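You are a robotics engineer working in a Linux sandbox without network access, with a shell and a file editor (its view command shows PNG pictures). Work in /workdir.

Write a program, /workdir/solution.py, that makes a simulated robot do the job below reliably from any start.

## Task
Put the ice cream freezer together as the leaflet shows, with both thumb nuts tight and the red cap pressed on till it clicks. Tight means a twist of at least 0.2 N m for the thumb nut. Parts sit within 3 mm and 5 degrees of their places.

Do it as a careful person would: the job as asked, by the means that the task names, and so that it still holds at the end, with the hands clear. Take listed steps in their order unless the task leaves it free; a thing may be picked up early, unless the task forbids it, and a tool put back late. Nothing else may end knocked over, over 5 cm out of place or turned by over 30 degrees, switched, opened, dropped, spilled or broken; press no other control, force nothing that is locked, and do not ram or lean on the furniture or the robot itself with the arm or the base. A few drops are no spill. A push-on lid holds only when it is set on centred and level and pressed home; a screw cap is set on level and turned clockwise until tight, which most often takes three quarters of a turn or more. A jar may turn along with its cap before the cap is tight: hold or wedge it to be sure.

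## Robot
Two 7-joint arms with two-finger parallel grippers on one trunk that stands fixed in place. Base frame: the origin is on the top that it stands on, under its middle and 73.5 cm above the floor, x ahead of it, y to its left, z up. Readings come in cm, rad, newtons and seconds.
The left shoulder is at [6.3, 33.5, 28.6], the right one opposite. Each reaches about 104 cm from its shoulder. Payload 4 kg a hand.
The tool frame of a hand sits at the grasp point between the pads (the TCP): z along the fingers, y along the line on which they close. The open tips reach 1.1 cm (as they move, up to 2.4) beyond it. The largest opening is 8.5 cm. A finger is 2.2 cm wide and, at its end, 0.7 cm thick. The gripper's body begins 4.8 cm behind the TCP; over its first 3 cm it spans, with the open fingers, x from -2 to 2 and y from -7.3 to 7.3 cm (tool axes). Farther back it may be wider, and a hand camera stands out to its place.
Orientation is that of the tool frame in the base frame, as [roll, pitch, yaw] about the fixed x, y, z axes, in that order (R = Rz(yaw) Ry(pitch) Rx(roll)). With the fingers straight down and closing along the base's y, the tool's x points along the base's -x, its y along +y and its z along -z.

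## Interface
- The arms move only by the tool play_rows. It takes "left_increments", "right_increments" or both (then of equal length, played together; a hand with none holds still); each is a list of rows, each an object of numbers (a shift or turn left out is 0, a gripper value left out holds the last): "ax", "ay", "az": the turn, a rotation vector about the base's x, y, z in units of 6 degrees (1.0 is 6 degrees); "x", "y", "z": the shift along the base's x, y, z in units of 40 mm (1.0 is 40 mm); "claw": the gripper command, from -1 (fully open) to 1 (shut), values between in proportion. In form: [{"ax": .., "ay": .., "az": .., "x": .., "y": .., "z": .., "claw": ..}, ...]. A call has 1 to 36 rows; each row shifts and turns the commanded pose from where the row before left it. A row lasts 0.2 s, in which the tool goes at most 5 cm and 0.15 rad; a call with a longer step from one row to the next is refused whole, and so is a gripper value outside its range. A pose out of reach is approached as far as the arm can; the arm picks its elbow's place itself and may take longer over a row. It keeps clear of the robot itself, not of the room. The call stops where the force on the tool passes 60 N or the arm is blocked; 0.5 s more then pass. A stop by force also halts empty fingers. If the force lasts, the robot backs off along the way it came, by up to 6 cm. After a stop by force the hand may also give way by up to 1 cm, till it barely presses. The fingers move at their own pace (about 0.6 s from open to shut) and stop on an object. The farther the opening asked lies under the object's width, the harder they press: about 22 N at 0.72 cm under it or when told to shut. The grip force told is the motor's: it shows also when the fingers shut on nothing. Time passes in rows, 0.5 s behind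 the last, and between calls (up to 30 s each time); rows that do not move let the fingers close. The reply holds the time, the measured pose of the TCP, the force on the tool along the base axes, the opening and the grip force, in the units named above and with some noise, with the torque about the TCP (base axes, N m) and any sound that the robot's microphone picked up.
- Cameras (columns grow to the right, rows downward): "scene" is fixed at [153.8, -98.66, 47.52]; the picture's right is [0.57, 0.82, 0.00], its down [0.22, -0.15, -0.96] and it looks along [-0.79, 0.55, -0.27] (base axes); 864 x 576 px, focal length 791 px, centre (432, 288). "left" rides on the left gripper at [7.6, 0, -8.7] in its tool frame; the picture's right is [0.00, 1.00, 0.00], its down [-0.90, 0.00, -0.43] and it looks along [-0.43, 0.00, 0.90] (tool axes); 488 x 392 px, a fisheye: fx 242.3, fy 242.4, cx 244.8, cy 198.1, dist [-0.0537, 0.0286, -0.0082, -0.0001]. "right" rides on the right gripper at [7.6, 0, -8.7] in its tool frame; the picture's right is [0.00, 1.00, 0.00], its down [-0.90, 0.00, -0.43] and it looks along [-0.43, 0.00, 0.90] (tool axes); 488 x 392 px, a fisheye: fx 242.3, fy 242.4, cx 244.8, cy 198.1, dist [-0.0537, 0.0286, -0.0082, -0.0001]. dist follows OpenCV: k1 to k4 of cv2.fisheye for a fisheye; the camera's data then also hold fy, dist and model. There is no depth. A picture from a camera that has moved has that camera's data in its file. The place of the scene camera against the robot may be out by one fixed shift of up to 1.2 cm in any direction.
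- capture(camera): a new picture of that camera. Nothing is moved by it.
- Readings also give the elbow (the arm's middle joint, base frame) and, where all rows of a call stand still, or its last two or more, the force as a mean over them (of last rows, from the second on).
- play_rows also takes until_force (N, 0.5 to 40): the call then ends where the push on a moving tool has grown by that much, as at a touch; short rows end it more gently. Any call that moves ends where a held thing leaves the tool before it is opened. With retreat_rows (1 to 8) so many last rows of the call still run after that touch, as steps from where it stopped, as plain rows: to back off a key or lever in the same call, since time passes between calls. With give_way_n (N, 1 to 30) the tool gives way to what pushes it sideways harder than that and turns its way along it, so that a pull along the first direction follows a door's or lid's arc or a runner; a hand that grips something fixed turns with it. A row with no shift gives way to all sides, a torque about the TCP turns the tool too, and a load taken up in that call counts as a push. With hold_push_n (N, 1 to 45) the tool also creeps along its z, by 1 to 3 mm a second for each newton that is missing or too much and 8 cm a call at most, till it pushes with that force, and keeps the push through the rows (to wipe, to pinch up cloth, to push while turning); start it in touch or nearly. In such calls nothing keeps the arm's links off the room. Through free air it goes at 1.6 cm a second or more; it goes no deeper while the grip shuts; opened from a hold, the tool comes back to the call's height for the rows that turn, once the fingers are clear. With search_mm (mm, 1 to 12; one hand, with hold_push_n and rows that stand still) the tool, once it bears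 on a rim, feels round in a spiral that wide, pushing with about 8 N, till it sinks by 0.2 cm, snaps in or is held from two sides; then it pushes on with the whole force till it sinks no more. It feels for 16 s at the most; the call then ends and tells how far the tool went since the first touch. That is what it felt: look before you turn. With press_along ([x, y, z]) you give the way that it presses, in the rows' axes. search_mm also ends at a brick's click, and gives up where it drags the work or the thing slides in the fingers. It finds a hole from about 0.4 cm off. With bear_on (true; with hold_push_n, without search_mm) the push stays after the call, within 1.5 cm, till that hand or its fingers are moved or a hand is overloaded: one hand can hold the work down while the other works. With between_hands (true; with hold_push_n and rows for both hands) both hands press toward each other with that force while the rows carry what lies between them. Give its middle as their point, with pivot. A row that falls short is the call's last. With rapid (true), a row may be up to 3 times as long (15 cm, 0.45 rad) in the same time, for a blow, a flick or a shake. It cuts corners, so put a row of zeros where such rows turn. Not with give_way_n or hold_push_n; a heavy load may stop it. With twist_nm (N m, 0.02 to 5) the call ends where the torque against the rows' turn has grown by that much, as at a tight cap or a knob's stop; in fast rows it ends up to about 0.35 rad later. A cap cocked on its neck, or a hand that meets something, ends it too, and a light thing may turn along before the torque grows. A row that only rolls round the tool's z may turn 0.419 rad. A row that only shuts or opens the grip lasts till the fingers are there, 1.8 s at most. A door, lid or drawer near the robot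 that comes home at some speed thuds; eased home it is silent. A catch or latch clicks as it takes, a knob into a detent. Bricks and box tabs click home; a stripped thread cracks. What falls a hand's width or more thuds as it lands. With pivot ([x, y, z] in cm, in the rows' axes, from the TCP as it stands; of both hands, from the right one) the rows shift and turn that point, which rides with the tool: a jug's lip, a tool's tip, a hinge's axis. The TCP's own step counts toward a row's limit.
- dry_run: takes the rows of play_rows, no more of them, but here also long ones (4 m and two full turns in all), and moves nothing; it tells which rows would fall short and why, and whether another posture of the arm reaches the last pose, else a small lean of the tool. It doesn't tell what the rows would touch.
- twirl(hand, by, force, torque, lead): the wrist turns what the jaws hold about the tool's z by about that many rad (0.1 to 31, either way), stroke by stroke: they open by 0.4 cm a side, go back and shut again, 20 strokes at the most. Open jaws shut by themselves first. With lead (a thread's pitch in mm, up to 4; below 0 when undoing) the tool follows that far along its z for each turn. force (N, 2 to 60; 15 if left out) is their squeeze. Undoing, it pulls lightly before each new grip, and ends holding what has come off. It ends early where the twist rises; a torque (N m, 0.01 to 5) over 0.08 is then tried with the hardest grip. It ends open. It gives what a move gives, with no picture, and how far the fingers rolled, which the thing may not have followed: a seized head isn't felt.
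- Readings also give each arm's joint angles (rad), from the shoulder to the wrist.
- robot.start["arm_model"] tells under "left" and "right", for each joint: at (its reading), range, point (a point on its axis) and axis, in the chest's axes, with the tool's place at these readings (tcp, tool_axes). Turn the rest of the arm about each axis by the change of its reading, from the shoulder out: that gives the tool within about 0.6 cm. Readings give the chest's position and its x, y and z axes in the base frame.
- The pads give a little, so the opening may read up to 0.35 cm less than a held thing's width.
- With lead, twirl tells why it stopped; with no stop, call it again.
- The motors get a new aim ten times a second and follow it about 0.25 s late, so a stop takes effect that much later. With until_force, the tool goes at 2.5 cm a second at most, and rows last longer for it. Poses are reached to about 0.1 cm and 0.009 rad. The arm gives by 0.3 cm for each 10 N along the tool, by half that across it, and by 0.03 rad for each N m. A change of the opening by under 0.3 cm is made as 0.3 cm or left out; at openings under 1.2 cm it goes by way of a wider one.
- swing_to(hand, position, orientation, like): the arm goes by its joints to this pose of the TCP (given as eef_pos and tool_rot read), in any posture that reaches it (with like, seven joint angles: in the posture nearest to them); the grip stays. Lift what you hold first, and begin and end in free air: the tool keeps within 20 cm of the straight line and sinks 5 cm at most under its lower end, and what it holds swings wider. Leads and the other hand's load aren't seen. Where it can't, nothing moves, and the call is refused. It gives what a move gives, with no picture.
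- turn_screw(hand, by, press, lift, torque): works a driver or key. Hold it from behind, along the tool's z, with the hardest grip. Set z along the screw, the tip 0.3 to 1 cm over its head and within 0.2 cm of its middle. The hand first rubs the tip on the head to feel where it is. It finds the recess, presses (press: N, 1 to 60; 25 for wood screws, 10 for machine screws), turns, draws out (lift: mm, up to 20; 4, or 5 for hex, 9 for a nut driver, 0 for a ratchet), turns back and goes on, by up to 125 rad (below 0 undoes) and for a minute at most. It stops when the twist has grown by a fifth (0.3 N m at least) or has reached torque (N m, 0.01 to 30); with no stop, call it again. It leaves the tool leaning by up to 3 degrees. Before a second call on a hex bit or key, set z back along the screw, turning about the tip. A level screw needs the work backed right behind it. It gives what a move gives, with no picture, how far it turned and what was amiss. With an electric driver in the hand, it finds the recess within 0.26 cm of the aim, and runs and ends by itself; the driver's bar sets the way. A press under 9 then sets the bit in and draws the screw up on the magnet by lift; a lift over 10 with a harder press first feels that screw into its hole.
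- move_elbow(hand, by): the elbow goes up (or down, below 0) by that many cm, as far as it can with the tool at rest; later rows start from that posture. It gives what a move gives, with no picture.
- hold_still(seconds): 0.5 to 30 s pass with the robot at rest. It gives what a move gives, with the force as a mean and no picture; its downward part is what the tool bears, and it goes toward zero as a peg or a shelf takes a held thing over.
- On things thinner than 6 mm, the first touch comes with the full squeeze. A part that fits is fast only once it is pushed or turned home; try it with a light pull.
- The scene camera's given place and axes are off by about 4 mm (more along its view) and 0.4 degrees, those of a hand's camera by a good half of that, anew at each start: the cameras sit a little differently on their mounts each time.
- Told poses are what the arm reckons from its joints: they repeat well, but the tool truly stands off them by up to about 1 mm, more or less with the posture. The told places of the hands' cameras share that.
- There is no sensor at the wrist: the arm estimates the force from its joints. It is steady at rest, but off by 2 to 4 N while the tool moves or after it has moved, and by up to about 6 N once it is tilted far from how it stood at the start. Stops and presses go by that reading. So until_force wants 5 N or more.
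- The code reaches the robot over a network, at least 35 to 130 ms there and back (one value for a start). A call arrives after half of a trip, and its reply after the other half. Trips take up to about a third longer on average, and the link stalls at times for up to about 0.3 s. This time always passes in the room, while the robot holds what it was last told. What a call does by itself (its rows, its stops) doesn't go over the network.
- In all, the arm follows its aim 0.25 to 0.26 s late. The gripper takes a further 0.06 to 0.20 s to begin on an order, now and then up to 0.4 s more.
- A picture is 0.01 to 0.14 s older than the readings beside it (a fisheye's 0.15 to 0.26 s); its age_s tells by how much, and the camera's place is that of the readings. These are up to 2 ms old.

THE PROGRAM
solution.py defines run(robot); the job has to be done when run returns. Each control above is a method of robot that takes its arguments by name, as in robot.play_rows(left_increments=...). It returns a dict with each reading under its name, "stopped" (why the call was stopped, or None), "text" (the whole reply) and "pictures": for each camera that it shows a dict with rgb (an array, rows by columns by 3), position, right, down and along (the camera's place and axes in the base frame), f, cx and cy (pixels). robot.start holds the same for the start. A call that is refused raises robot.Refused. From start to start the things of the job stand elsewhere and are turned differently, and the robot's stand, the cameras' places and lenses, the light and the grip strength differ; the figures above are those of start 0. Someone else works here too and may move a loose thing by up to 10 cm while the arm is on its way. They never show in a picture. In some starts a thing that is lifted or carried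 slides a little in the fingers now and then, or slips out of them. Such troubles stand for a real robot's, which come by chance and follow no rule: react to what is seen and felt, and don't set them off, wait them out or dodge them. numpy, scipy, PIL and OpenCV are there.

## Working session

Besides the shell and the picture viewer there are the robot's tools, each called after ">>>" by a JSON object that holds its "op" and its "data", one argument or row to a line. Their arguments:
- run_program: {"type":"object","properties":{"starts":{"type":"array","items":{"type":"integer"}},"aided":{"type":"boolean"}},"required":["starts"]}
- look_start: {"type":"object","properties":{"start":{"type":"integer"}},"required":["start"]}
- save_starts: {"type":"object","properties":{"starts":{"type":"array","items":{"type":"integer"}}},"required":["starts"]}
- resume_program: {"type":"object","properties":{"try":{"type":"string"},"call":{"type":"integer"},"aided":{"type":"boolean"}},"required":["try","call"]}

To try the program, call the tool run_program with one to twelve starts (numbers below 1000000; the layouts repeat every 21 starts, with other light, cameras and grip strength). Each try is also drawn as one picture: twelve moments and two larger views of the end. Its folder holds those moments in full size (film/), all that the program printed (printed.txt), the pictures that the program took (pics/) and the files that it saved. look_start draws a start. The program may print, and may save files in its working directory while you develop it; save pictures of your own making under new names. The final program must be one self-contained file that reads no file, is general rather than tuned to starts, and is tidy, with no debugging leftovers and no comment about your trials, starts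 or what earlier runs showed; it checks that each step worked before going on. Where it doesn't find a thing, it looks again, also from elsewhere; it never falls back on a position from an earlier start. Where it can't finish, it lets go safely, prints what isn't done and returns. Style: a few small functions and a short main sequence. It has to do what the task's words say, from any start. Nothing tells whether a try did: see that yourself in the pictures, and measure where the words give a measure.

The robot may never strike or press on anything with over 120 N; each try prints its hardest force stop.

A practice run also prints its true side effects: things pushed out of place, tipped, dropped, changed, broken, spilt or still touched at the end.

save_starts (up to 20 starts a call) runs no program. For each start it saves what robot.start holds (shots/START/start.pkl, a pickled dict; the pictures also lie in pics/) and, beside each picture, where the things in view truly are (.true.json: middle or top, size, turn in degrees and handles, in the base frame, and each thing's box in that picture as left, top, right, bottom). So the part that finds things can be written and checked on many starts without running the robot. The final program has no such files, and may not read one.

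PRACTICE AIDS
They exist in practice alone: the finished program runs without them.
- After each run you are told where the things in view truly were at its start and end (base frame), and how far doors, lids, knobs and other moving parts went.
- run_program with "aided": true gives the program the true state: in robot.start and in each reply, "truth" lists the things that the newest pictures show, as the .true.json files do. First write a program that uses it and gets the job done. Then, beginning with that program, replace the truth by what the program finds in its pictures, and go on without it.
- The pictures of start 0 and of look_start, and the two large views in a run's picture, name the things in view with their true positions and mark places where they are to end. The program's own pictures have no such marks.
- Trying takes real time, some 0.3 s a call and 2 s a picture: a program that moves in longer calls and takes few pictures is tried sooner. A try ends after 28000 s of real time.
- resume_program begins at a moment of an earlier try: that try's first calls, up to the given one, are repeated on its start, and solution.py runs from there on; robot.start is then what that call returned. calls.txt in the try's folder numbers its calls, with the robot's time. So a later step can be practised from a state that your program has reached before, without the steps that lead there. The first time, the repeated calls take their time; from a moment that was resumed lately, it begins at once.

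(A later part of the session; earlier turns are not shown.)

View /workdir/tmp/a.png

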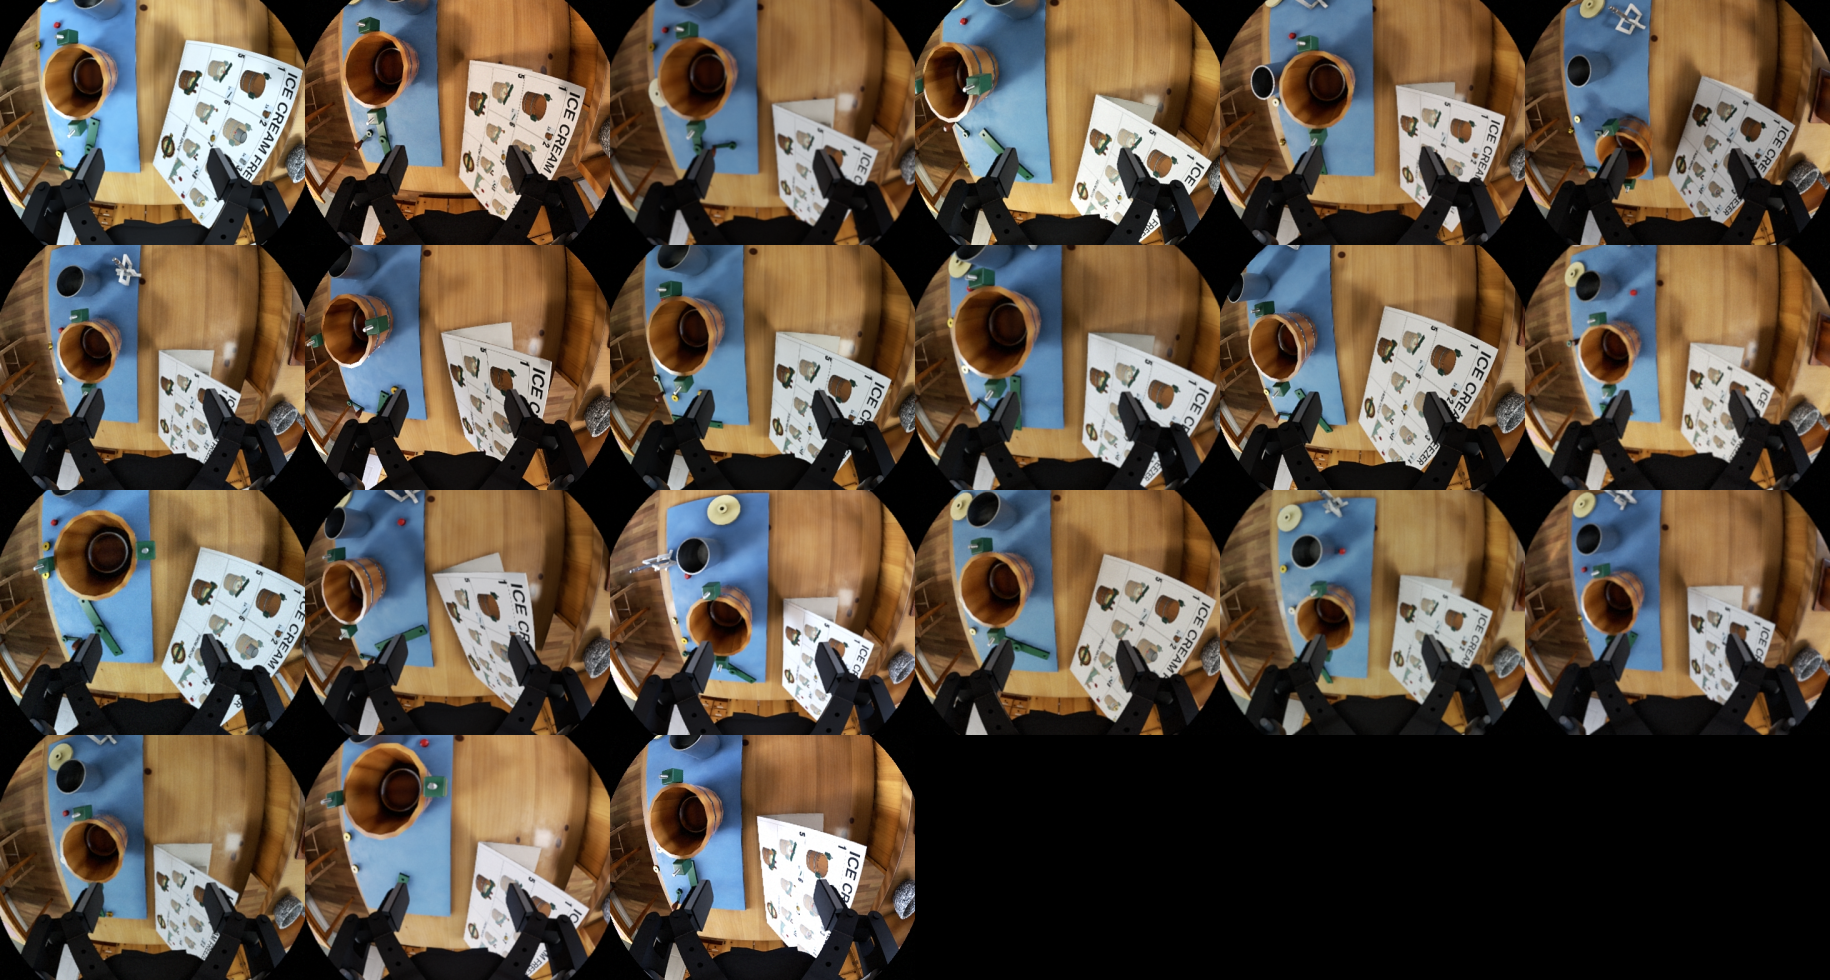

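```bash
cd /workdir; ls; ls dev tools runs; cat dev/lib0.py
```

```text
dev
pics
runs
shots
solution.py
start0
tmp
tools
dev:
__pycache__
dimfit.py
dims.py
lib0.py
vis.py

runs:
003_start3
004_start0
005_start0
006_start0
007_start9
008_start9
009_start9
010_start30
011_start30
012_start30
013_start30
014_start30
015_start30
016_start30
017_start30
018_start30
019_start30
020_start30
021_start30
022_start30
023_start30
024_start30
025_start30

tools:
ba.py
fit1.py
hand.py
mont.py
shots.py
show1.py
table.py
import numpy as np, pickle, cv2
from scipy.spatial.transform import Rotation as Rot
np.set_printoptions(precision=2, suppress=True, linewidth=160)
def rv(v): return Rot.from_rotvec(v).as_matrix()
def vr(R): return Rot.from_matrix(R).as_rotvec()
def unit(v): v=np.asarray(v,float); return v/np.linalg.norm(v)
DOWN=np.diag([-1.,1,-1])
def down(yaw=0): return rv([0,0,yaw])@DOWN
def frame(z,x):
    z=unit(z); x=unit(np.asarray(x,float)-z*np.dot(x,z)); return np.column_stack([x,np.cross(z,x),z])
CAMP=np.array([7.6,0,-8.7]); CAMZ=unit([-0.4286,0,0.9035])
def view(target,dist,R):
    """tool position so that the camera looks at target"""
    return np.asarray(target,float)-R@(CAMP+dist*CAMZ)
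class Bot:
    def __init__(s,robot):
        s.r=robot; s.st=dict(robot.start); s.shots=[]
    def up(s,r):
        s.st.update(r); return r
    def pose(s,h):
        return np.array(s.st[h+'_eef_pos'],float), Rot.from_euler('xyz',s.st[h+'_tool_rot']).as_matrix()
    def q(s,h): return np.array(s.st[h+'_joint angles'])
    def rows(s,dp,dr,step=4.0,turn=0.13,claw=None):
        n=max(1,int(np.ceil(max(np.linalg.norm(dp)/step,np.linalg.norm(dr)/turn))))
        a=dp/n/4; b=np.degrees(dr)/n/6
        row=dict(x=a[0],y=a[1],z=a[2],ax=b[0],ay=b[1],az=b[2])
        row={k:float(v) for k,v in row.items()}
        if claw is not None: row['claw']=float(claw)
        return [dict(row) for _ in range(n)]
    def play(s,h,rows,**kw):
        for i in range(0,len(rows),36):
            r=s.up(s.r.play_rows(**{h+'_increments':rows[i:i+36]},**kw))
            if r['stopped']:
                print('   stopped:',r['stopped'])
                if 'as was asked' not in r['stopped'] and not kw: raise RuntimeError('stop')
                break
        return r
    def go(s,h,p,R=None,step=4.0,turn=0.13,claw=None,**kw):
        p0,R0=s.pose(h); R=R0 if R is None else R
        r=s.play(h,s.rows(np.asarray(p,float)-p0,vr(R@R0.T),step,turn,claw),**kw)
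        p1,R1=s.pose(h)
        print(f'go {h} {np.asarray(p,float)} err {p1-p} {np.degrees(vr(R1@R.T))} F {s.st[h+"_contact_force"]} q {s.q(h)}')
        return r
    def grip(s,h,w):
        r=s.play(h,[{'claw':float(np.clip(1-2*w/8.5,-1,1))}])
        print('grip',w,'->',s.st[h+'_grip_width'],s.st[h+'_gripper_force']); return r
    def swing(s,h,p,R,like=None):
        kw={} if like is None else {'like':[float(v) for v in like]}
        r=s.up(s.r.swing_to(hand=h,position=[float(v) for v in p],orientation=[float(v) for v in Rot.from_matrix(R).as_euler('xyz')],**kw))
        p1,R1=s.pose(h)
        print(f'swing {h} {np.asarray(p,float)} err {p1-p} {np.degrees(vr(R1@R.T))} q {s.q(h)}',r['stopped'])
        return r
    def snap(s,c,tag=''):
        r=s.r.capture(camera=c); pic=r['pictures'][c]
        pic=dict(pic); pic['tag']=tag; pic['cam']=c; pic['truth']=r.get('truth')
        if c!='scene': pic['tool']=s.pose(c); pic['q']=s.q(c); pic['width']=s.st[c+'_grip_width']
        s.shots.append(pic); s.st['truth']=r.get('truth'); return pic
    def save(s,name='shots.pkl'): pickle.dump(s.shots,open(name,'wb'))
    def truth(s,name): return [t for t in s.r.start['truth'] if name in t['name']]

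class Kin:
    def __init__(s,start,h):
        m=start['arm_model'][h]; C=np.array(start['chest axes']).T; o=np.array(start['chest position'])
        s.at=np.array(m['at']); s.lim=np.array(m['range'])
        s.pt=np.array(m['point'])@C.T+o; s.ax=np.array([unit(a) for a in m['axis']])@C.T
        s.tcp=C@np.array(m['tcp'])+o
        U,_,V=np.linalg.svd(C@np.array(m['tool_axes']).T); s.R0=U@V
    def fk(s,q):
        R=np.eye(3); t=np.zeros(3); P=[];A=[]
        Rs=Rot.from_rotvec(s.ax*(q-s.at)[:,None]).as_matrix()
        for i in range(7):
            P.append(R@s.pt[i]+t); A.append(R@s.ax[i])
            t=t+R@(s.pt[i]-Rs[i]@s.pt[i]); R=R@Rs[i]
        return R@s.tcp+t,R@s.R0,np.array(P),np.array(A)
    def ik(s,p,R,q,margin=0.05,iters=80):
        q=np.array(q,float)
        for _ in range(iters):
            t,Rt,P,A=s.fk(q)
            e=np.r_[(p-t)/30,vr(R@Rt.T)]
            if np.linalg.norm(e)<1e-3: return q
            J=np.vstack([np.cross(A,t-P).T/30,A.T])
            lo,hi=s.lim[:,0]+margin,s.lim[:,1]-margin
            d=J.T@np.linalg.solve(J@J.T+1e-3*np.eye(6),e)
            stuck=((q<=lo+1e-6)&(d<0))|((q>=hi-1e-6)&(d>0))
            if stuck.any():
                J[:,stuck]=0; d=J.T@np.linalg.solve(J@J.T+1e-3*np.eye(6),e)
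            q=np.clip(q+d*min(1,0.4/np.abs(d).max()),lo,hi)
        return None

def solve(b,h,p,R):
    k=Kin(b.r.start,h); sh=k.pt[1]
    best=None
    q0=b.q(h)
    az=np.arctan2(p[1]-sh[1],p[0]-sh[0])*(1 if h=='right' else -1)
    for q7 in (-2.2,0,2.2):
        q=k.ik(np.asarray(p,float),R,[az,0.6,0,1.3,0,1.3,q7])
        if q is not None:
            c=abs(q[2])+abs(q[4])+3*max(0,abs(q[6])-2.8)
            if best is None or c<best[0]: best=(c,q)
    return None if best is None else best[1]
def travel(b,h,p,R,step=4.5,turn=0.14,claw=None,**kw):
    p=np.asarray(p,float); p0,R0=b.pose(h); q0=b.q(h); q1=solve(b,h,p,R)
    if q1 is None: print('no IK',p); return None
    ax=np.cross(R0[:,2],R[:,2]); sw=ax/max(np.linalg.norm(ax),1e-9)*np.arctan2(np.linalg.norm(ax),R0[:,2]@R[:,2])
    M=R0.T@rv(sw).T@R; spin=np.arctan2(M[1,0],M[0,0])
    k=Kin(b.r.start,h)
    # spin along the joint path
    tot=0; Rp=k.fk(q0)[1]
    for t in np.linspace(0,1,21)[1:]:
        Rn=k.fk(q0+(q1-q0)*t)[1]; tot+=vr(Rp.T@Rn)[2]; Rp=Rn
    spin+=2*np.pi*np.round((tot-spin)/2/np.pi)
    n=max(1,int(np.ceil(max(np.linalg.norm(p-p0)/step,np.hypot(np.linalg.norm(sw),spin)/turn))))
    rows=[];Rp=R0
    for i in range(1,n+1):
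        Rn=rv(sw*i/n)@R0@rv([0,0,spin*i/n])
        rows+=b.rows((p-p0)/n,vr(Rn@Rp.T),9,9,claw); Rp=Rn
    r=b.play(h,rows,**kw)
    p1,R1=b.pose(h)
    print(f'travel {h} {p} err {p1-p} {np.degrees(vr(R1@R.T))} F {b.st[h+"_contact_force"]} q {b.q(h)} plan {q1}')
    return r
def cam_pose(target,dist,azim,elev):
    """camera at azim/elev (deg) from target, upright picture (camera above the tool)"""
    a,e=np.radians(azim),np.radians(elev)
    n=np.array([np.cos(a)*np.cos(e),np.sin(a)*np.cos(e),np.sin(e)])
    up=np.array([-np.cos(a)*np.sin(e),-np.sin(a)*np.sin(e),np.cos(e)])
    R=frame(-n,-up)@rv([0,np.radians(25.4),0])
    return view(target,dist,R),R

def say(b,r,h='right'):
    skip=('left_','right_','chest','time_s','left joints','right joints')
    print('     >',' | '.join(l for l in r['text'].split('\n') if not l.startswith(skip)),'pos',b.pose(h)[0],'F',b.st[h+'_contact_force'],'T',b.st[h+'_wrist_torque'],'w',b.st[h+'_grip_width'],b.st[h+'_gripper_force'],'t',b.st['time_s'])
def look(b,c,tag):
    b.up(b.r.hold_still(seconds=0.5)); p=b.snap(c,tag); p['other']=b.pose('right'); p['ow']=b.st['right_grip_width']; return p
def tell(b,*names):
    p=b.snap('scene','scene')
    for t in p['truth']:
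        if any(n in t['name'] for n in names): print('   truth',t['name'],t['centre'],t['yaw'],t['tilt'],t['foot_top_z'])
def now(b,name,i=0):
    r=b.r.capture(camera='scene'); t=[t for t in r['truth'] if name in t['name']]
    return t[i]
def still(b,h,n,**kw):
    r=b.up(b.r.play_rows(**{h+'_increments':[{'x':0.0}]*n},**kw)); say(b,r,h); return r
```

```bash
cd /workdir; cat dev/vis.py; cat dev/dims.py; cat tools/table.py
```

```text
import numpy as np, cv2, pickle
from scipy.spatial.transform import Rotation as Rot
np.set_printoptions(precision=3, suppress=True, linewidth=170)
def rv(v): return Rot.from_rotvec(v).as_matrix()
def vr(R): return Rot.from_matrix(R).as_rotvec()
def unit(v): v=np.asarray(v,float); return v/np.maximum(np.linalg.norm(v,axis=-1,keepdims=True),1e-12)
def pose(p=(0,0,0),R=np.eye(3)):
    T=np.eye(4); T[:3,:3]=R; T[:3,3]=p; return T
def delta(d): return pose(d[:3],rv(d[3:6]))
def inv(T): return pose(-T[:3,:3].T@T[:3,3],T[:3,:3].T)
def apply(T,P): return P@T[:3,:3].T+T[:3,3]
class View:
    def __init__(s,pic):
        s.rgb=pic['rgb']; s.img=cv2.GaussianBlur(pic['rgb'].astype(np.float32),(0,0),0.7)
        U,_,V=np.linalg.svd(np.column_stack([pic['right'],pic['down'],pic['along']]))
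        s.told=pose(pic['position'],U@V); s.T=s.told
        s.f=np.array([pic['f'],pic.get('fy',pic['f'])]); s.c=np.array([pic['cx'],pic['cy']]); s.k=pic.get('dist')
        s.pic=pic
    def pix(s,C):
        if s.k is None: return C[...,:2]/C[...,2:]*s.f+s.c
        r=np.maximum(np.hypot(C[...,0],C[...,1]),1e-9); t=np.arctan2(r,C[...,2]); t2=np.minimum(t*t,2.2); k=s.k
        return C[...,:2]*(t*(1+t2*(k[0]+t2*(k[1]+t2*(k[2]+t2*k[3]))))/r)[...,None]*s.f+s.c
    def project(s,P): return s.pix(apply(inv(s.T),P))
    def rays(s,uv):
        m=(np.asarray(uv,float)-s.c)/s.f
        if s.k is None: return unit(np.concatenate([m,np.ones_like(m[...,:1])],-1))@s.T[:3,:3].T
        d=np.maximum(np.linalg.norm(m,axis=-1,keepdims=True),1e-9); t=d; k=s.k
        for _ in range(8): t2=t*t; t=d/(1+t2*(k[0]+t2*(k[1]+t2*(k[2]+t2*k[3]))))
        return np.concatenate([m/d*np.sin(t),np.cos(t)],-1)@s.T[:3,:3].T
def tri(vs,uvs):
    A=np.zeros((3,3));b=np.zeros(3)
    for v,uv in zip(vs,uvs):
        d=v.rays(uv);M=np.eye(3)-np.outer(d,d);A+=M;b+=M@v.T[:3,3]
    X=np.linalg.solve(A,b); return X
def rectify(v,centre,ex,ey,w,h,res=30):
    a=np.arange(-w/2,w/2,1/res); b=np.arange(h/2,-h/2,-1/res)
    P=np.asarray(centre)+a[None,:,None]*np.asarray(ex)+b[:,None,None]*np.asarray(ey)
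    uv=v.project(P).astype(np.float32)
    im=cv2.remap(v.rgb,uv[...,0],uv[...,1],cv2.INTER_CUBIC)
    return im
def gridded(im,w,h,res,step=1):
    im=im.copy()
    for x in np.arange(-int(w/2/step),int(w/2/step)+1)*step:
        for y in np.arange(-int(h/2/step),int(h/2/step)+1)*step:
            cv2.circle(im,(int((x+w/2)*res),int((h/2-y)*res)),2 if x==0 or y==0 else 1,(255,0,255) if x==0 or y==0 else (0,255,255),-1)
    return im

def lathe(profile,sides=48,at=(0,0),turn=0.0):
    return dict(kind='lathe',profile=np.array(profile,float),sides=sides,at=np.array([*at,0.0]),turn=turn)
def box(x0,x1,y0,y1,z0,z1):
    return dict(kind='box',lo=np.array([x0,y0,z0],float),hi=np.array([x1,y1,z1],float))
def tube(r0,r1,z0,z1,**kw): return lathe([(r0,z0),(r1,z0),(r1,z1),(r0,z1)],**kw)
def prim_edges(s):
    """segments (a,b) with the normals of the two faces that meet there"""
    E=[]
    if s['kind']=='box':
        I=np.eye(3); lo,hi=s['lo'],s['hi']
        for k in range(3):
            i,j=(k+1)%3,(k+2)%3
            for si in (-1,1):
                for sj in (-1,1):
                    a=lo.copy(); a[i]=hi[i] if si>0 else lo[i]; a[j]=hi[j] if sj>0 else lo[j]; b=a.copy(); b[k]=hi[k]
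                    E.append((a,b,si*I[i],sj*I[j]))
        return E
    n=s['sides']; pr=s['profile']; ang=s['turn']+2*np.pi*np.arange(n)/n; c=np.cos(np.pi/n)
    V=np.stack([pr[:,:1]*np.cos(ang),pr[:,:1]*np.sin(ang),pr[:,1:]+0*ang],-1)+s['at']
    d=np.roll(pr,-1,0)-pr; mid=ang+np.pi/n
    N=unit(np.stack([d[:,1:]*np.cos(mid),d[:,1:]*np.sin(mid),-c*d[:,:1]+0*mid],-1))
    for i in range(len(pr)):
        i1=(i+1)%len(pr)
        for j in range(n):
            if pr[i,0]>0: E.append((V[i,j],V[i,(j+1)%n],N[i-1,j],N[i,j]))
            if abs(d[i,1])>1e-6 and pr[i,0]+pr[i1,0]>0: E.append((V[i,j],V[i1,j],N[i,j-1],N[i,j]))
    return E
def prim_sdf(s,P):
    if s['kind']=='box':
        d=np.maximum(s['lo']-P,P-s['hi']); return np.linalg.norm(np.maximum(d,0),axis=-1)+np.minimum(d.max(-1),0)
    Q=P-s['at']; r=np.hypot(Q[...,0],Q[...,1]); n=s['sides']
    if n<30: r=r*np.cos((np.arctan2(Q[...,1],Q[...,0])-s['turn'])%(2*np.pi/n)-np.pi/n)/np.cos(np.pi/n)
    z=Q[...,2]; best=np.full(r.shape,np.inf); inside=np.zeros(r.shape,bool); pr=s['profile']
    for (r0,z0),(r1,z1) in zip(pr,np.roll(pr,-1,0)):
        if r0==r1==0: continue
        t=np.clip(((r-r0)*(r1-r0)+(z-z0)*(z1-z0))/((r1-r0)**2+(z1-z0)**2),0,1)
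        best=np.minimum(best,(r-r0-t*(r1-r0))**2+(z-z0-t*(z1-z0))**2)
        if z0!=z1: inside^=((z0>z)!=(z1>z))&(r<r0+(z-z0)*(r1-r0)/(z1-z0))
    return np.sqrt(best)*np.where(inside,-1,1)
class Model:
    def __init__(s,prims,step=0.15,counts=None):
        s.prims=prims
        E=np.array([e for p in prims for e in prim_edges(p)])
        s.counts=np.maximum(1,np.round(np.linalg.norm(E[:,1]-E[:,0],axis=1)/step)).astype(int) if counts is None else counts
        idx=np.repeat(np.arange(len(E)),s.counts); t=np.concatenate([(np.arange(n)+.5)/n for n in s.counts])
        E=E[idx]; s.P=E[:,0]+t[:,None]*(E[:,1]-E[:,0]); s.t=unit(E[:,1]-E[:,0]); s.n1=E[:,2]; s.n2=E[:,3]
        s.sharp=(s.n1*s.n2).sum(1)<0.75
        s.size=np.linalg.norm(np.ptp(s.P,axis=0))
    def sdf(s,P): return np.min([prim_sdf(p,P) for p in s.prims],axis=0)
    def visible(s,eye):
        d=unit(eye-s.P); a,b=(s.n1*d).sum(1),(s.n2*d).sum(1)
        sil=a*b<0
        i=np.flatnonzero(sil|(s.sharp&(a>0.15)&(b>0.15)))
        Q=s.P[i]+0.03*unit(s.n1[i]+s.n2[i])+0.06*d[i]; seen=np.ones(len(i),bool); live=np.arange(len(i)); run=np.zeros(len(i))
        for _ in range(40):
            gap=s.sdf(Q[live]+run[live,None]*d[i[live]]); seen[live[gap<0]]=False
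            run[live]+=np.maximum(gap,0.15); live=live[(gap>=0)&(run[live]<s.size)]
            if not len(live): break
        i=i[seen]
        return i,sil[i]
def measure(v,P,t,W):
    uv=v.project(P); tt=unit(v.project(P+0.02*t)-uv); n=np.stack([-tt[:,1],tt[:,0]],1)
    s=np.arange(-W-1,W+1.01,0.5); acc=0
    for o in (-1,0,1):
        g=(uv[:,None]+o*tt[:,None]+s[:,None]*n[:,None]).astype(np.float32)
        acc=acc+cv2.remap(v.img,g[...,0],g[...,1],cv2.INTER_CUBIC)/3
    g=np.linalg.norm(acc[:,2:]-acc[:,:-2],axis=2); s=s[1:-1]
    peak=(g[:,1:-1]>=g[:,:-2])&(g[:,1:-1]>g[:,2:])
    sc=np.where(peak,np.sqrt(g[:,1:-1])*np.exp(-0.5*(s[1:-1]/(0.7*W))**2),0)
    k=sc.argmax(1)+1; r=np.arange(len(P)); a,b,c=g[r,k-1],g[r,k],g[r,k+1]
    off=s[k]+0.25*(a-c)/np.minimum(a-2*b+c,-1e-6)
    w=np.clip((b-3)/12,0,1)*(sc.max(1)>0)
    w*=(np.linalg.norm(uv-v.c,axis=1)<250)&(uv>3).all(1)&(uv[:,0]<484)&(uv[:,1]<388)
    return uv+np.where(w>0,off,0)[:,None]*n,n,w
def draw(v,pairs,centre,half,out=480,flip=True):
    c=v.project(np.asarray(centre,float)); sc=out/(2*half)
    M=np.array([[sc,0,out/2-sc*c[0]],[0,sc,out/2-sc*c[1]]])
    im=cv2.warpAffine(v.rgb,M,(out,out),flags=cv2.INTER_CUBIC)
    for m,T in pairs:
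        i,sil=m.visible(apply(inv(T),v.T[:3,3]))
        for (x,y),s in zip(v.project(apply(T,m.P[i]))*sc+M[:,2],sil):
            if abs(x)<5000 and abs(y)<5000: cv2.circle(im,(int(round(x)),int(round(y))),1 if sc>5 else 0,(255,0,255) if s else (0,255,255),-1)
    return im[::-1,::-1].copy() if flip else im
def sheet(ims,cols,path):
    ims=list(ims)
    while len(ims)%cols: ims.append(np.zeros_like(ims[0]))
    cv2.imwrite(path,np.vstack([np.hstack(ims[i:i+cols]) for i in range(0,len(ims),cols)])[...,::-1])
from vis import *
D=dict(
 tub=dict(R=8.45,Ri=7.6,H=13.0,Rb=7.5,e0=8.4,e1=11.4,ew=1.5,ez0=11.0,ez1=15.0,sx=9.9,sr=0.45,sz=17.6,ringr=4.35,ringR=4.65,ringz=2.4),
 can=dict(R=4.2,Ri=3.9,H=12.2),
 lid=dict(R=4.65,h=1.0,kr=1.4,H=2.3,hr=0.58),
 bridge=dict(L=11.3,w=1.6,h=1.0,br=1.5,H=2.2,hr=0.58,sx=9.9,sr=0.5),
 nut=dict(R=1.28,hr=0.4,H=1.5),
 cap=dict(R=1.0,h=1.4,r=0.6,H=1.8),
 crank=dict(R=1.25,hr=0.5,h=1.5,aw=0.6,ah=0.6,al=6.8,kx=6.2,r0=0.5,r1=1.05,z1=4.3,r2=0.62,H=5.7,rm=0.85,zm=2.8,r3=0.95,z3=5.1),
 dasher=dict(sr=0.5,z1=15.4,hr=0.5,z2=17.0,tr=0.35,H=18.2,fw=3.7,ft=0.3,fz=9.0,bar=0.7,gw=2.4,gz=5.5),
)
def build(name,d):
    g=type('g',(),d)
    if name=='tub':
        return [lathe([(0,0),(g.Rb,0),(g.R,g.H),(g.Ri,g.H),(g.Rb-g.R+g.Ri+0.08,1.2),(0,1.2)],16),tube(g.ringr,g.ringR,1.2,g.ringz),
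            box(g.e0,g.e1,-g.ew,g.ew,g.ez0,g.ez1),box(-g.e1,-g.e0,-g.ew,g.ew,g.ez0,g.ez1),tube(0,g.sr,14,g.sz,at=(g.sx,0)),tube(0,g.sr,14,g.sz,at=(-g.sx,0))]
    if name=='can': return [lathe([(0,0),(g.R,0),(g.R,g.H),(g.Ri,g.H),(g.Ri,0.3),(0,0.3)])]
    if name=='lid': return [lathe([(g.hr,0),(g.R,0),(g.R,g.h),(g.kr,g.h),(g.kr,g.H),(g.hr,g.H)])]
    if name=='bridge': return [box(-g.L,g.L,-g.w,g.w,0,g.h),tube(g.hr,g.br,g.h,g.H),tube(0,g.sr,g.h-0.01,g.h+0.002,at=(g.sx,0)),tube(0,g.sr,g.h-0.01,g.h+0.002,at=(-g.sx,0))]
    if name=='nut': return [tube(g.hr,g.R,0,g.H)]
    if name=='cap': return [lathe([(0,0),(g.R,0),(g.R,g.h),(g.r,g.H),(0,g.H)])]
    if name=='crank': return [tube(g.hr,g.R,0,g.h,sides=6,turn=0),box(0.9,g.al,-g.aw,g.aw,0,g.ah),lathe([(0,0.3),(g.r0,0.3),(g.rm,g.zm),(g.r1,g.z1),(g.r3,g.z3),(g.r2,g.H),(0,g.H)],at=(g.kx,0))]
    if name=='dasher':
        o=[tube(0,g.sr,0,g.z1),tube(0,g.hr,g.z1,g.z2,sides=6),tube(0,g.tr,g.z2,g.H)]
        o+=[box(-g.fw,g.fw,-g.ft,g.ft,0,g.bar),box(-g.fw,g.fw,-g.ft,g.ft,g.fz-g.bar,g.fz),box(g.fw-g.bar,g.fw,-g.ft,g.ft,0,g.fz),box(-g.fw,g.bar-g.fw,-g.ft,g.ft,0,g.fz)]
        o+=[box(-g.ft,g.ft,-3.65,3.65,0,g.bar),box(-g.ft,g.ft,-g.gw,g.gw,g.gz-g.bar,g.gz),box(-g.ft,g.ft,g.gw-g.bar,g.gw,0,g.gz),box(-g.ft,g.ft,-g.gw,g.bar-g.gw,0,g.gz)]
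        return o
import json,pickle,sys
for s in map(int,sys.argv[1:]):
    d=pickle.load(open(f'shots/{s}/start.pkl','rb'))
    print('==',s,d['left_eef_pos'],d['right_eef_pos'],d['pictures']['scene']['position'])
    seen=set()
    for c in ['scene','left','right']:
      t=json.load(open(f'shots/{s}/pics/000_{c}.true.json'))
      for th in t['things']:
        key=(th['name'],tuple(th.get('centre',[])))
        if key in seen: continue
        seen.add(key)
        if 'size' not in th: print('   ',c,th); continue
        print('   ',c[0],th['name'][:12].ljust(12),th['centre'],th['yaw'],th['tilt'],th['foot_top_z'])
```

```bash
cd /workdir; cat dev/dimfit.py; cat solution.py; cat tools/shots.py
```

```text
from dims import *
import copy
def fitall(items,mounts,D,free,Ws=(5,3,2,2,1.5,1.5),fitmount=True,vshift=0.03,mask=None):
    """items: dict(name,T,views,dof) ; views have .mount key ; free: {name:[dims]}"""
    V=list({id(v):v for it in items for v in it['views']}.values()); vi={id(v):k for k,v in enumerate(V)}
    mk=list(mounts); dk=[(n,k) for n in free for k in free[n]]
    o_m=6*len(items); o_d=o_m+6*len(mk); o_v=o_d+len(dk); N=o_v+6*len(V)
    sh=np.zeros((len(V),6))
    for W in Ws:
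        M={n:Model(build(n,D[n])) for n in {it['name'] for it in items}}
        dM={}
        for n,k in dk:
            d=dict(D[n]); d[k]+=1e-3; dM[n,k]=(Model(build(n,d),counts=M[n].counts).P-M[n].P)/1e-3
        H=np.zeros((N,N)); g=np.zeros(N); rep=[]
        for v in V: v.T=v.told@delta(mounts[v.mount])@delta(sh[vi[id(v)]])
        for a,it in enumerate(items):
            m=M[it['name']];T=it['T']; rr=[]
            for v in it['views']:
                i,sil=m.visible(apply(inv(T),v.T[:3,3])); P=apply(T,m.P[i])
                uv,n,w=measure(v,P,m.t[i]@T[:3,:3].T,W)
                w=w*np.where(sil,1,0.3)
                if mask: w=w*mask(v,P)
                C=apply(inv(v.T),P); p0=v.pix(C); r=((uv-p0)*n).sum(1)
                G=np.stack([((v.pix(C+1e-4*e)-p0)*n).sum(1)/1e-4 for e in np.eye(3)],1)
                w=w/(1+(r/(W/4))**2)**2
                Gl=G@v.T[:3,:3].T@T[:3,:3]
                J=np.zeros((len(i),N)); J[:,6*a:6*a+3]=Gl; J[:,6*a+3:6*a+6]=np.cross(m.P[i],Gl)
                Jc=-np.hstack([G,np.cross(C,G)])
                k=o_m+6*mk.index(v.mount); J[:,k:k+6]=Jc
                k=o_v+6*vi[id(v)]; J[:,k:k+6]=Jc
                for k,key in enumerate(dk):
                    if key[0]==it['name']: J[:,o_d+k]=(dM[key][i]*Gl).sum(1)
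                w=w*0.3/0.3**2
                H+=J.T@(J*w[:,None]); g+=J.T@(w*r); rr.append(np.median(abs(r[w>0])) if (w>0).any() else 9)
            rep.append((it['name'],np.round(rr,2)))
        pr=np.zeros(N)
        for a,it in enumerate(items): pr[6*a:6*a+6]=np.where(it['dof'],1,1e9)
        pr[o_m:o_d]=np.tile([1/.2**2]*3+[1/.005**2]*3,len(mk))*(1 if fitmount else 1e9); pr[o_d:o_v]=1/.2**2; pr[o_v:]=np.tile([1/vshift**2]*3+[1/(vshift/30)**2]*3,len(V))
        g[o_v:]-=pr[o_v:]*sh.ravel()
        if fitmount: g[o_m:o_d]-=pr[o_m:o_d]*np.concatenate([mounts[k] for k in mk])
        x=np.linalg.solve(H+np.diag(pr),g); sd=np.sqrt(np.diag(np.linalg.inv(H+np.diag(pr))))
        for a,it in enumerate(items): it['T']=it['T']@delta(x[6*a:6*a+6])
        for k,key in enumerate(mk): mounts[key]=mounts[key]+x[o_m+6*k:o_m+6*k+6]
        for k,(n,key) in enumerate(dk): D[n][key]+=x[o_d+k]
        sh+=x[o_v:].reshape(-1,6)
    for v in V: v.T=v.told@delta(mounts[v.mount])@delta(sh[vi[id(v)]])
    for it,r in zip(items,rep): print(r[0],it['T'][:3,3],np.degrees(vr(it['T'][:3,:3])),r[1])
    for k in mk: print('mount',k,mounts[k][:3],np.degrees(mounts[k][3:]))
    for n in free: print(n,' '.join(f'{key}={D[n][key]:.3f}({sd[o_d+k]:.3f})' for k,(nn,key) in enumerate(dk) if nn==n))
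    print('shift rms',np.sqrt((sh**2).mean(0))*[1,1,1,57,57,57])
    return {n:Model(build(n,D[n])) for n in D}
import sys; sys.path.insert(0,'/workdir/dev')
from lib0 import *
import lib0, builtins
def run(robot):
    b=Bot(robot); h='right'
    b.up(robot.hold_still(seconds=0.5))
    lib0.print=lambda *a: builtins.print(*a,file=open('log.txt','a'))
    Rl=frame([0.45,-0.85,-0.35],[0,0,-1]); pl=np.array([40,8,36.])
    cam=pl+Rl@CAMP; lk=Rl@CAMZ; hz=unit(lk*[1,1,0]); side=np.cross([0,0,1],hz)
    Z=np.array([0,0,1.]); XY=np.array([1,1,0.])
    C=lambda n,i=0: np.array(now(b,n,i)['centre'])
    def pick(name,p,R,w,safe=30):
        p0=b.pose(h)[0]; b.go(h,[p0[0],p0[1],max(p0[2],safe)])
        b.grip(h,w); travel(b,h,[min(p[0],66),p[1],safe],R); travel(b,h,[p[0],p[1],safe if p[0]<66 else 12],R); b.go(h,p+3*Z,R); look(b,h,name+' pre'); b.go(h,p,R,step=1,until_force=8); b.go(h,p,R)
        say(b,b.grip(h,0)); look(b,h,name+' grip'); b.go(h,p+3*Z,R,step=1); b.go(h,[p[0],p[1],safe if p[0]<66 else 12],R); look(b,h,name+' held'); say(b,b.st)
    def show(name,dist,up,tilt=35):
        c=cam+lk*dist+up*Z
        p0,R0=b.pose(h)
        travel(b,h,[min(p0[0],66),p0[1],32],R0)
        for R in (frame(-Z,hz),frame(-Z*np.cos(np.radians(tilt))-hz*np.sin(np.radians(tilt)),hz+0.2*side),frame(-Z,side)):
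            travel(b,h,c,R); look(b,'left',name+' side')
        travel(b,h,c,R0)
    def peck(name,q,R,depth):
        r=b.play(h,b.rows((q[2]-b.pose(h)[0][2])*Z,np.zeros(3),0.5))
        r=b.play(h,b.rows(q-b.pose(h)[0],vr(R@b.pose(h)[1].T)))
        r=b.play(h,b.rows(-depth*Z,np.zeros(3),0.15),until_force=5)
        p1,R1=b.pose(h); t=now(b,'dasher'); br=now(b,name)
        print('PECK',q,p1,t['centre'],t['yaw'],br['centre'],br['yaw'],br['tilt'],br['foot_top_z'],[l for l in r['text'].split('\n') if 'heard' in l])
    try:
        print(b.pose(h)[0],now(b,'freezer crank'))
        b.grip(h,4); p,R=b.pose(h); b.go(h,p+8*Z); look(b,h,'crank left'); print(now(b,'freezer crank'))
        R=down(np.pi)
        pick('cap',np.array([40.1,-28.6,4.2]),R,3.5); print(now(b,'cap'),b.pose(h)[0],b.st[h+'_grip_width'])
        show('cap',17,4,55)
        top=C('dasher')*XY
        travel(b,h,top+28*Z,R); off=b.pose(h)[0]-C('cap')+0.9*Z; print(off)
        b.go(h,top+22.3*Z+off,R); look(b,h,'cap above')
        for dx,dy in [(0.3,0),(0.2,0),(0.1,0),(0,0)]:
            peck('cap',top+21.7*Z+off+[dx,dy,0],R,1.6)
        for f in (8,12,16,20,25,30,35):
            r=b.play(h,b.rows(-1.2*Z,np.zeros(3),0.1),until_force=f); c=now(b,'cap')
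            print(f,b.pose(h)[0],b.st[h+'_contact_force'],c['centre'],c['tilt'],c['foot_top_z'],[l for l in r['text'].split('\n') if not l.startswith(('left','right','chest'))])
            if 'click' in r['text']: break
    except Exception as e: print(repr(e))
    b.save()
import sys; sys.path.insert(0,'/workdir/dev')
from vis import *
S=pickle.load(open(sys.argv[1]+'/shots.pkl','rb')); keys=sys.argv[3:]; half=int(sys.argv[2])
ims=[]
for i,s in enumerate(S):
    if s['cam']!='scene' and any(k in s['tag'] for k in keys):
        im=s['rgb']
        if half:
            v=View(s); p,R=s.get('other',s['tool']); c=v.project(p+R[:,2]*(2 if half<90 else 6))
            sc=400/(2*half); im=cv2.warpAffine(im,np.array([[sc,0,200-sc*c[0]],[0,sc,200-sc*c[1]]]),(400,400),flags=cv2.INTER_CUBIC)
        im=im[::-1,::-1].copy() if s['cam']=='left' else im.copy()
        cv2.putText(im,f"{i} {s['tag']}",(4,14),0,0.5,(255,255,0),1); ims.append(im)
sheet(ims,4 if not half else 5 if len(ims)>9 else 3,'/workdir/tmp/a.png')
```

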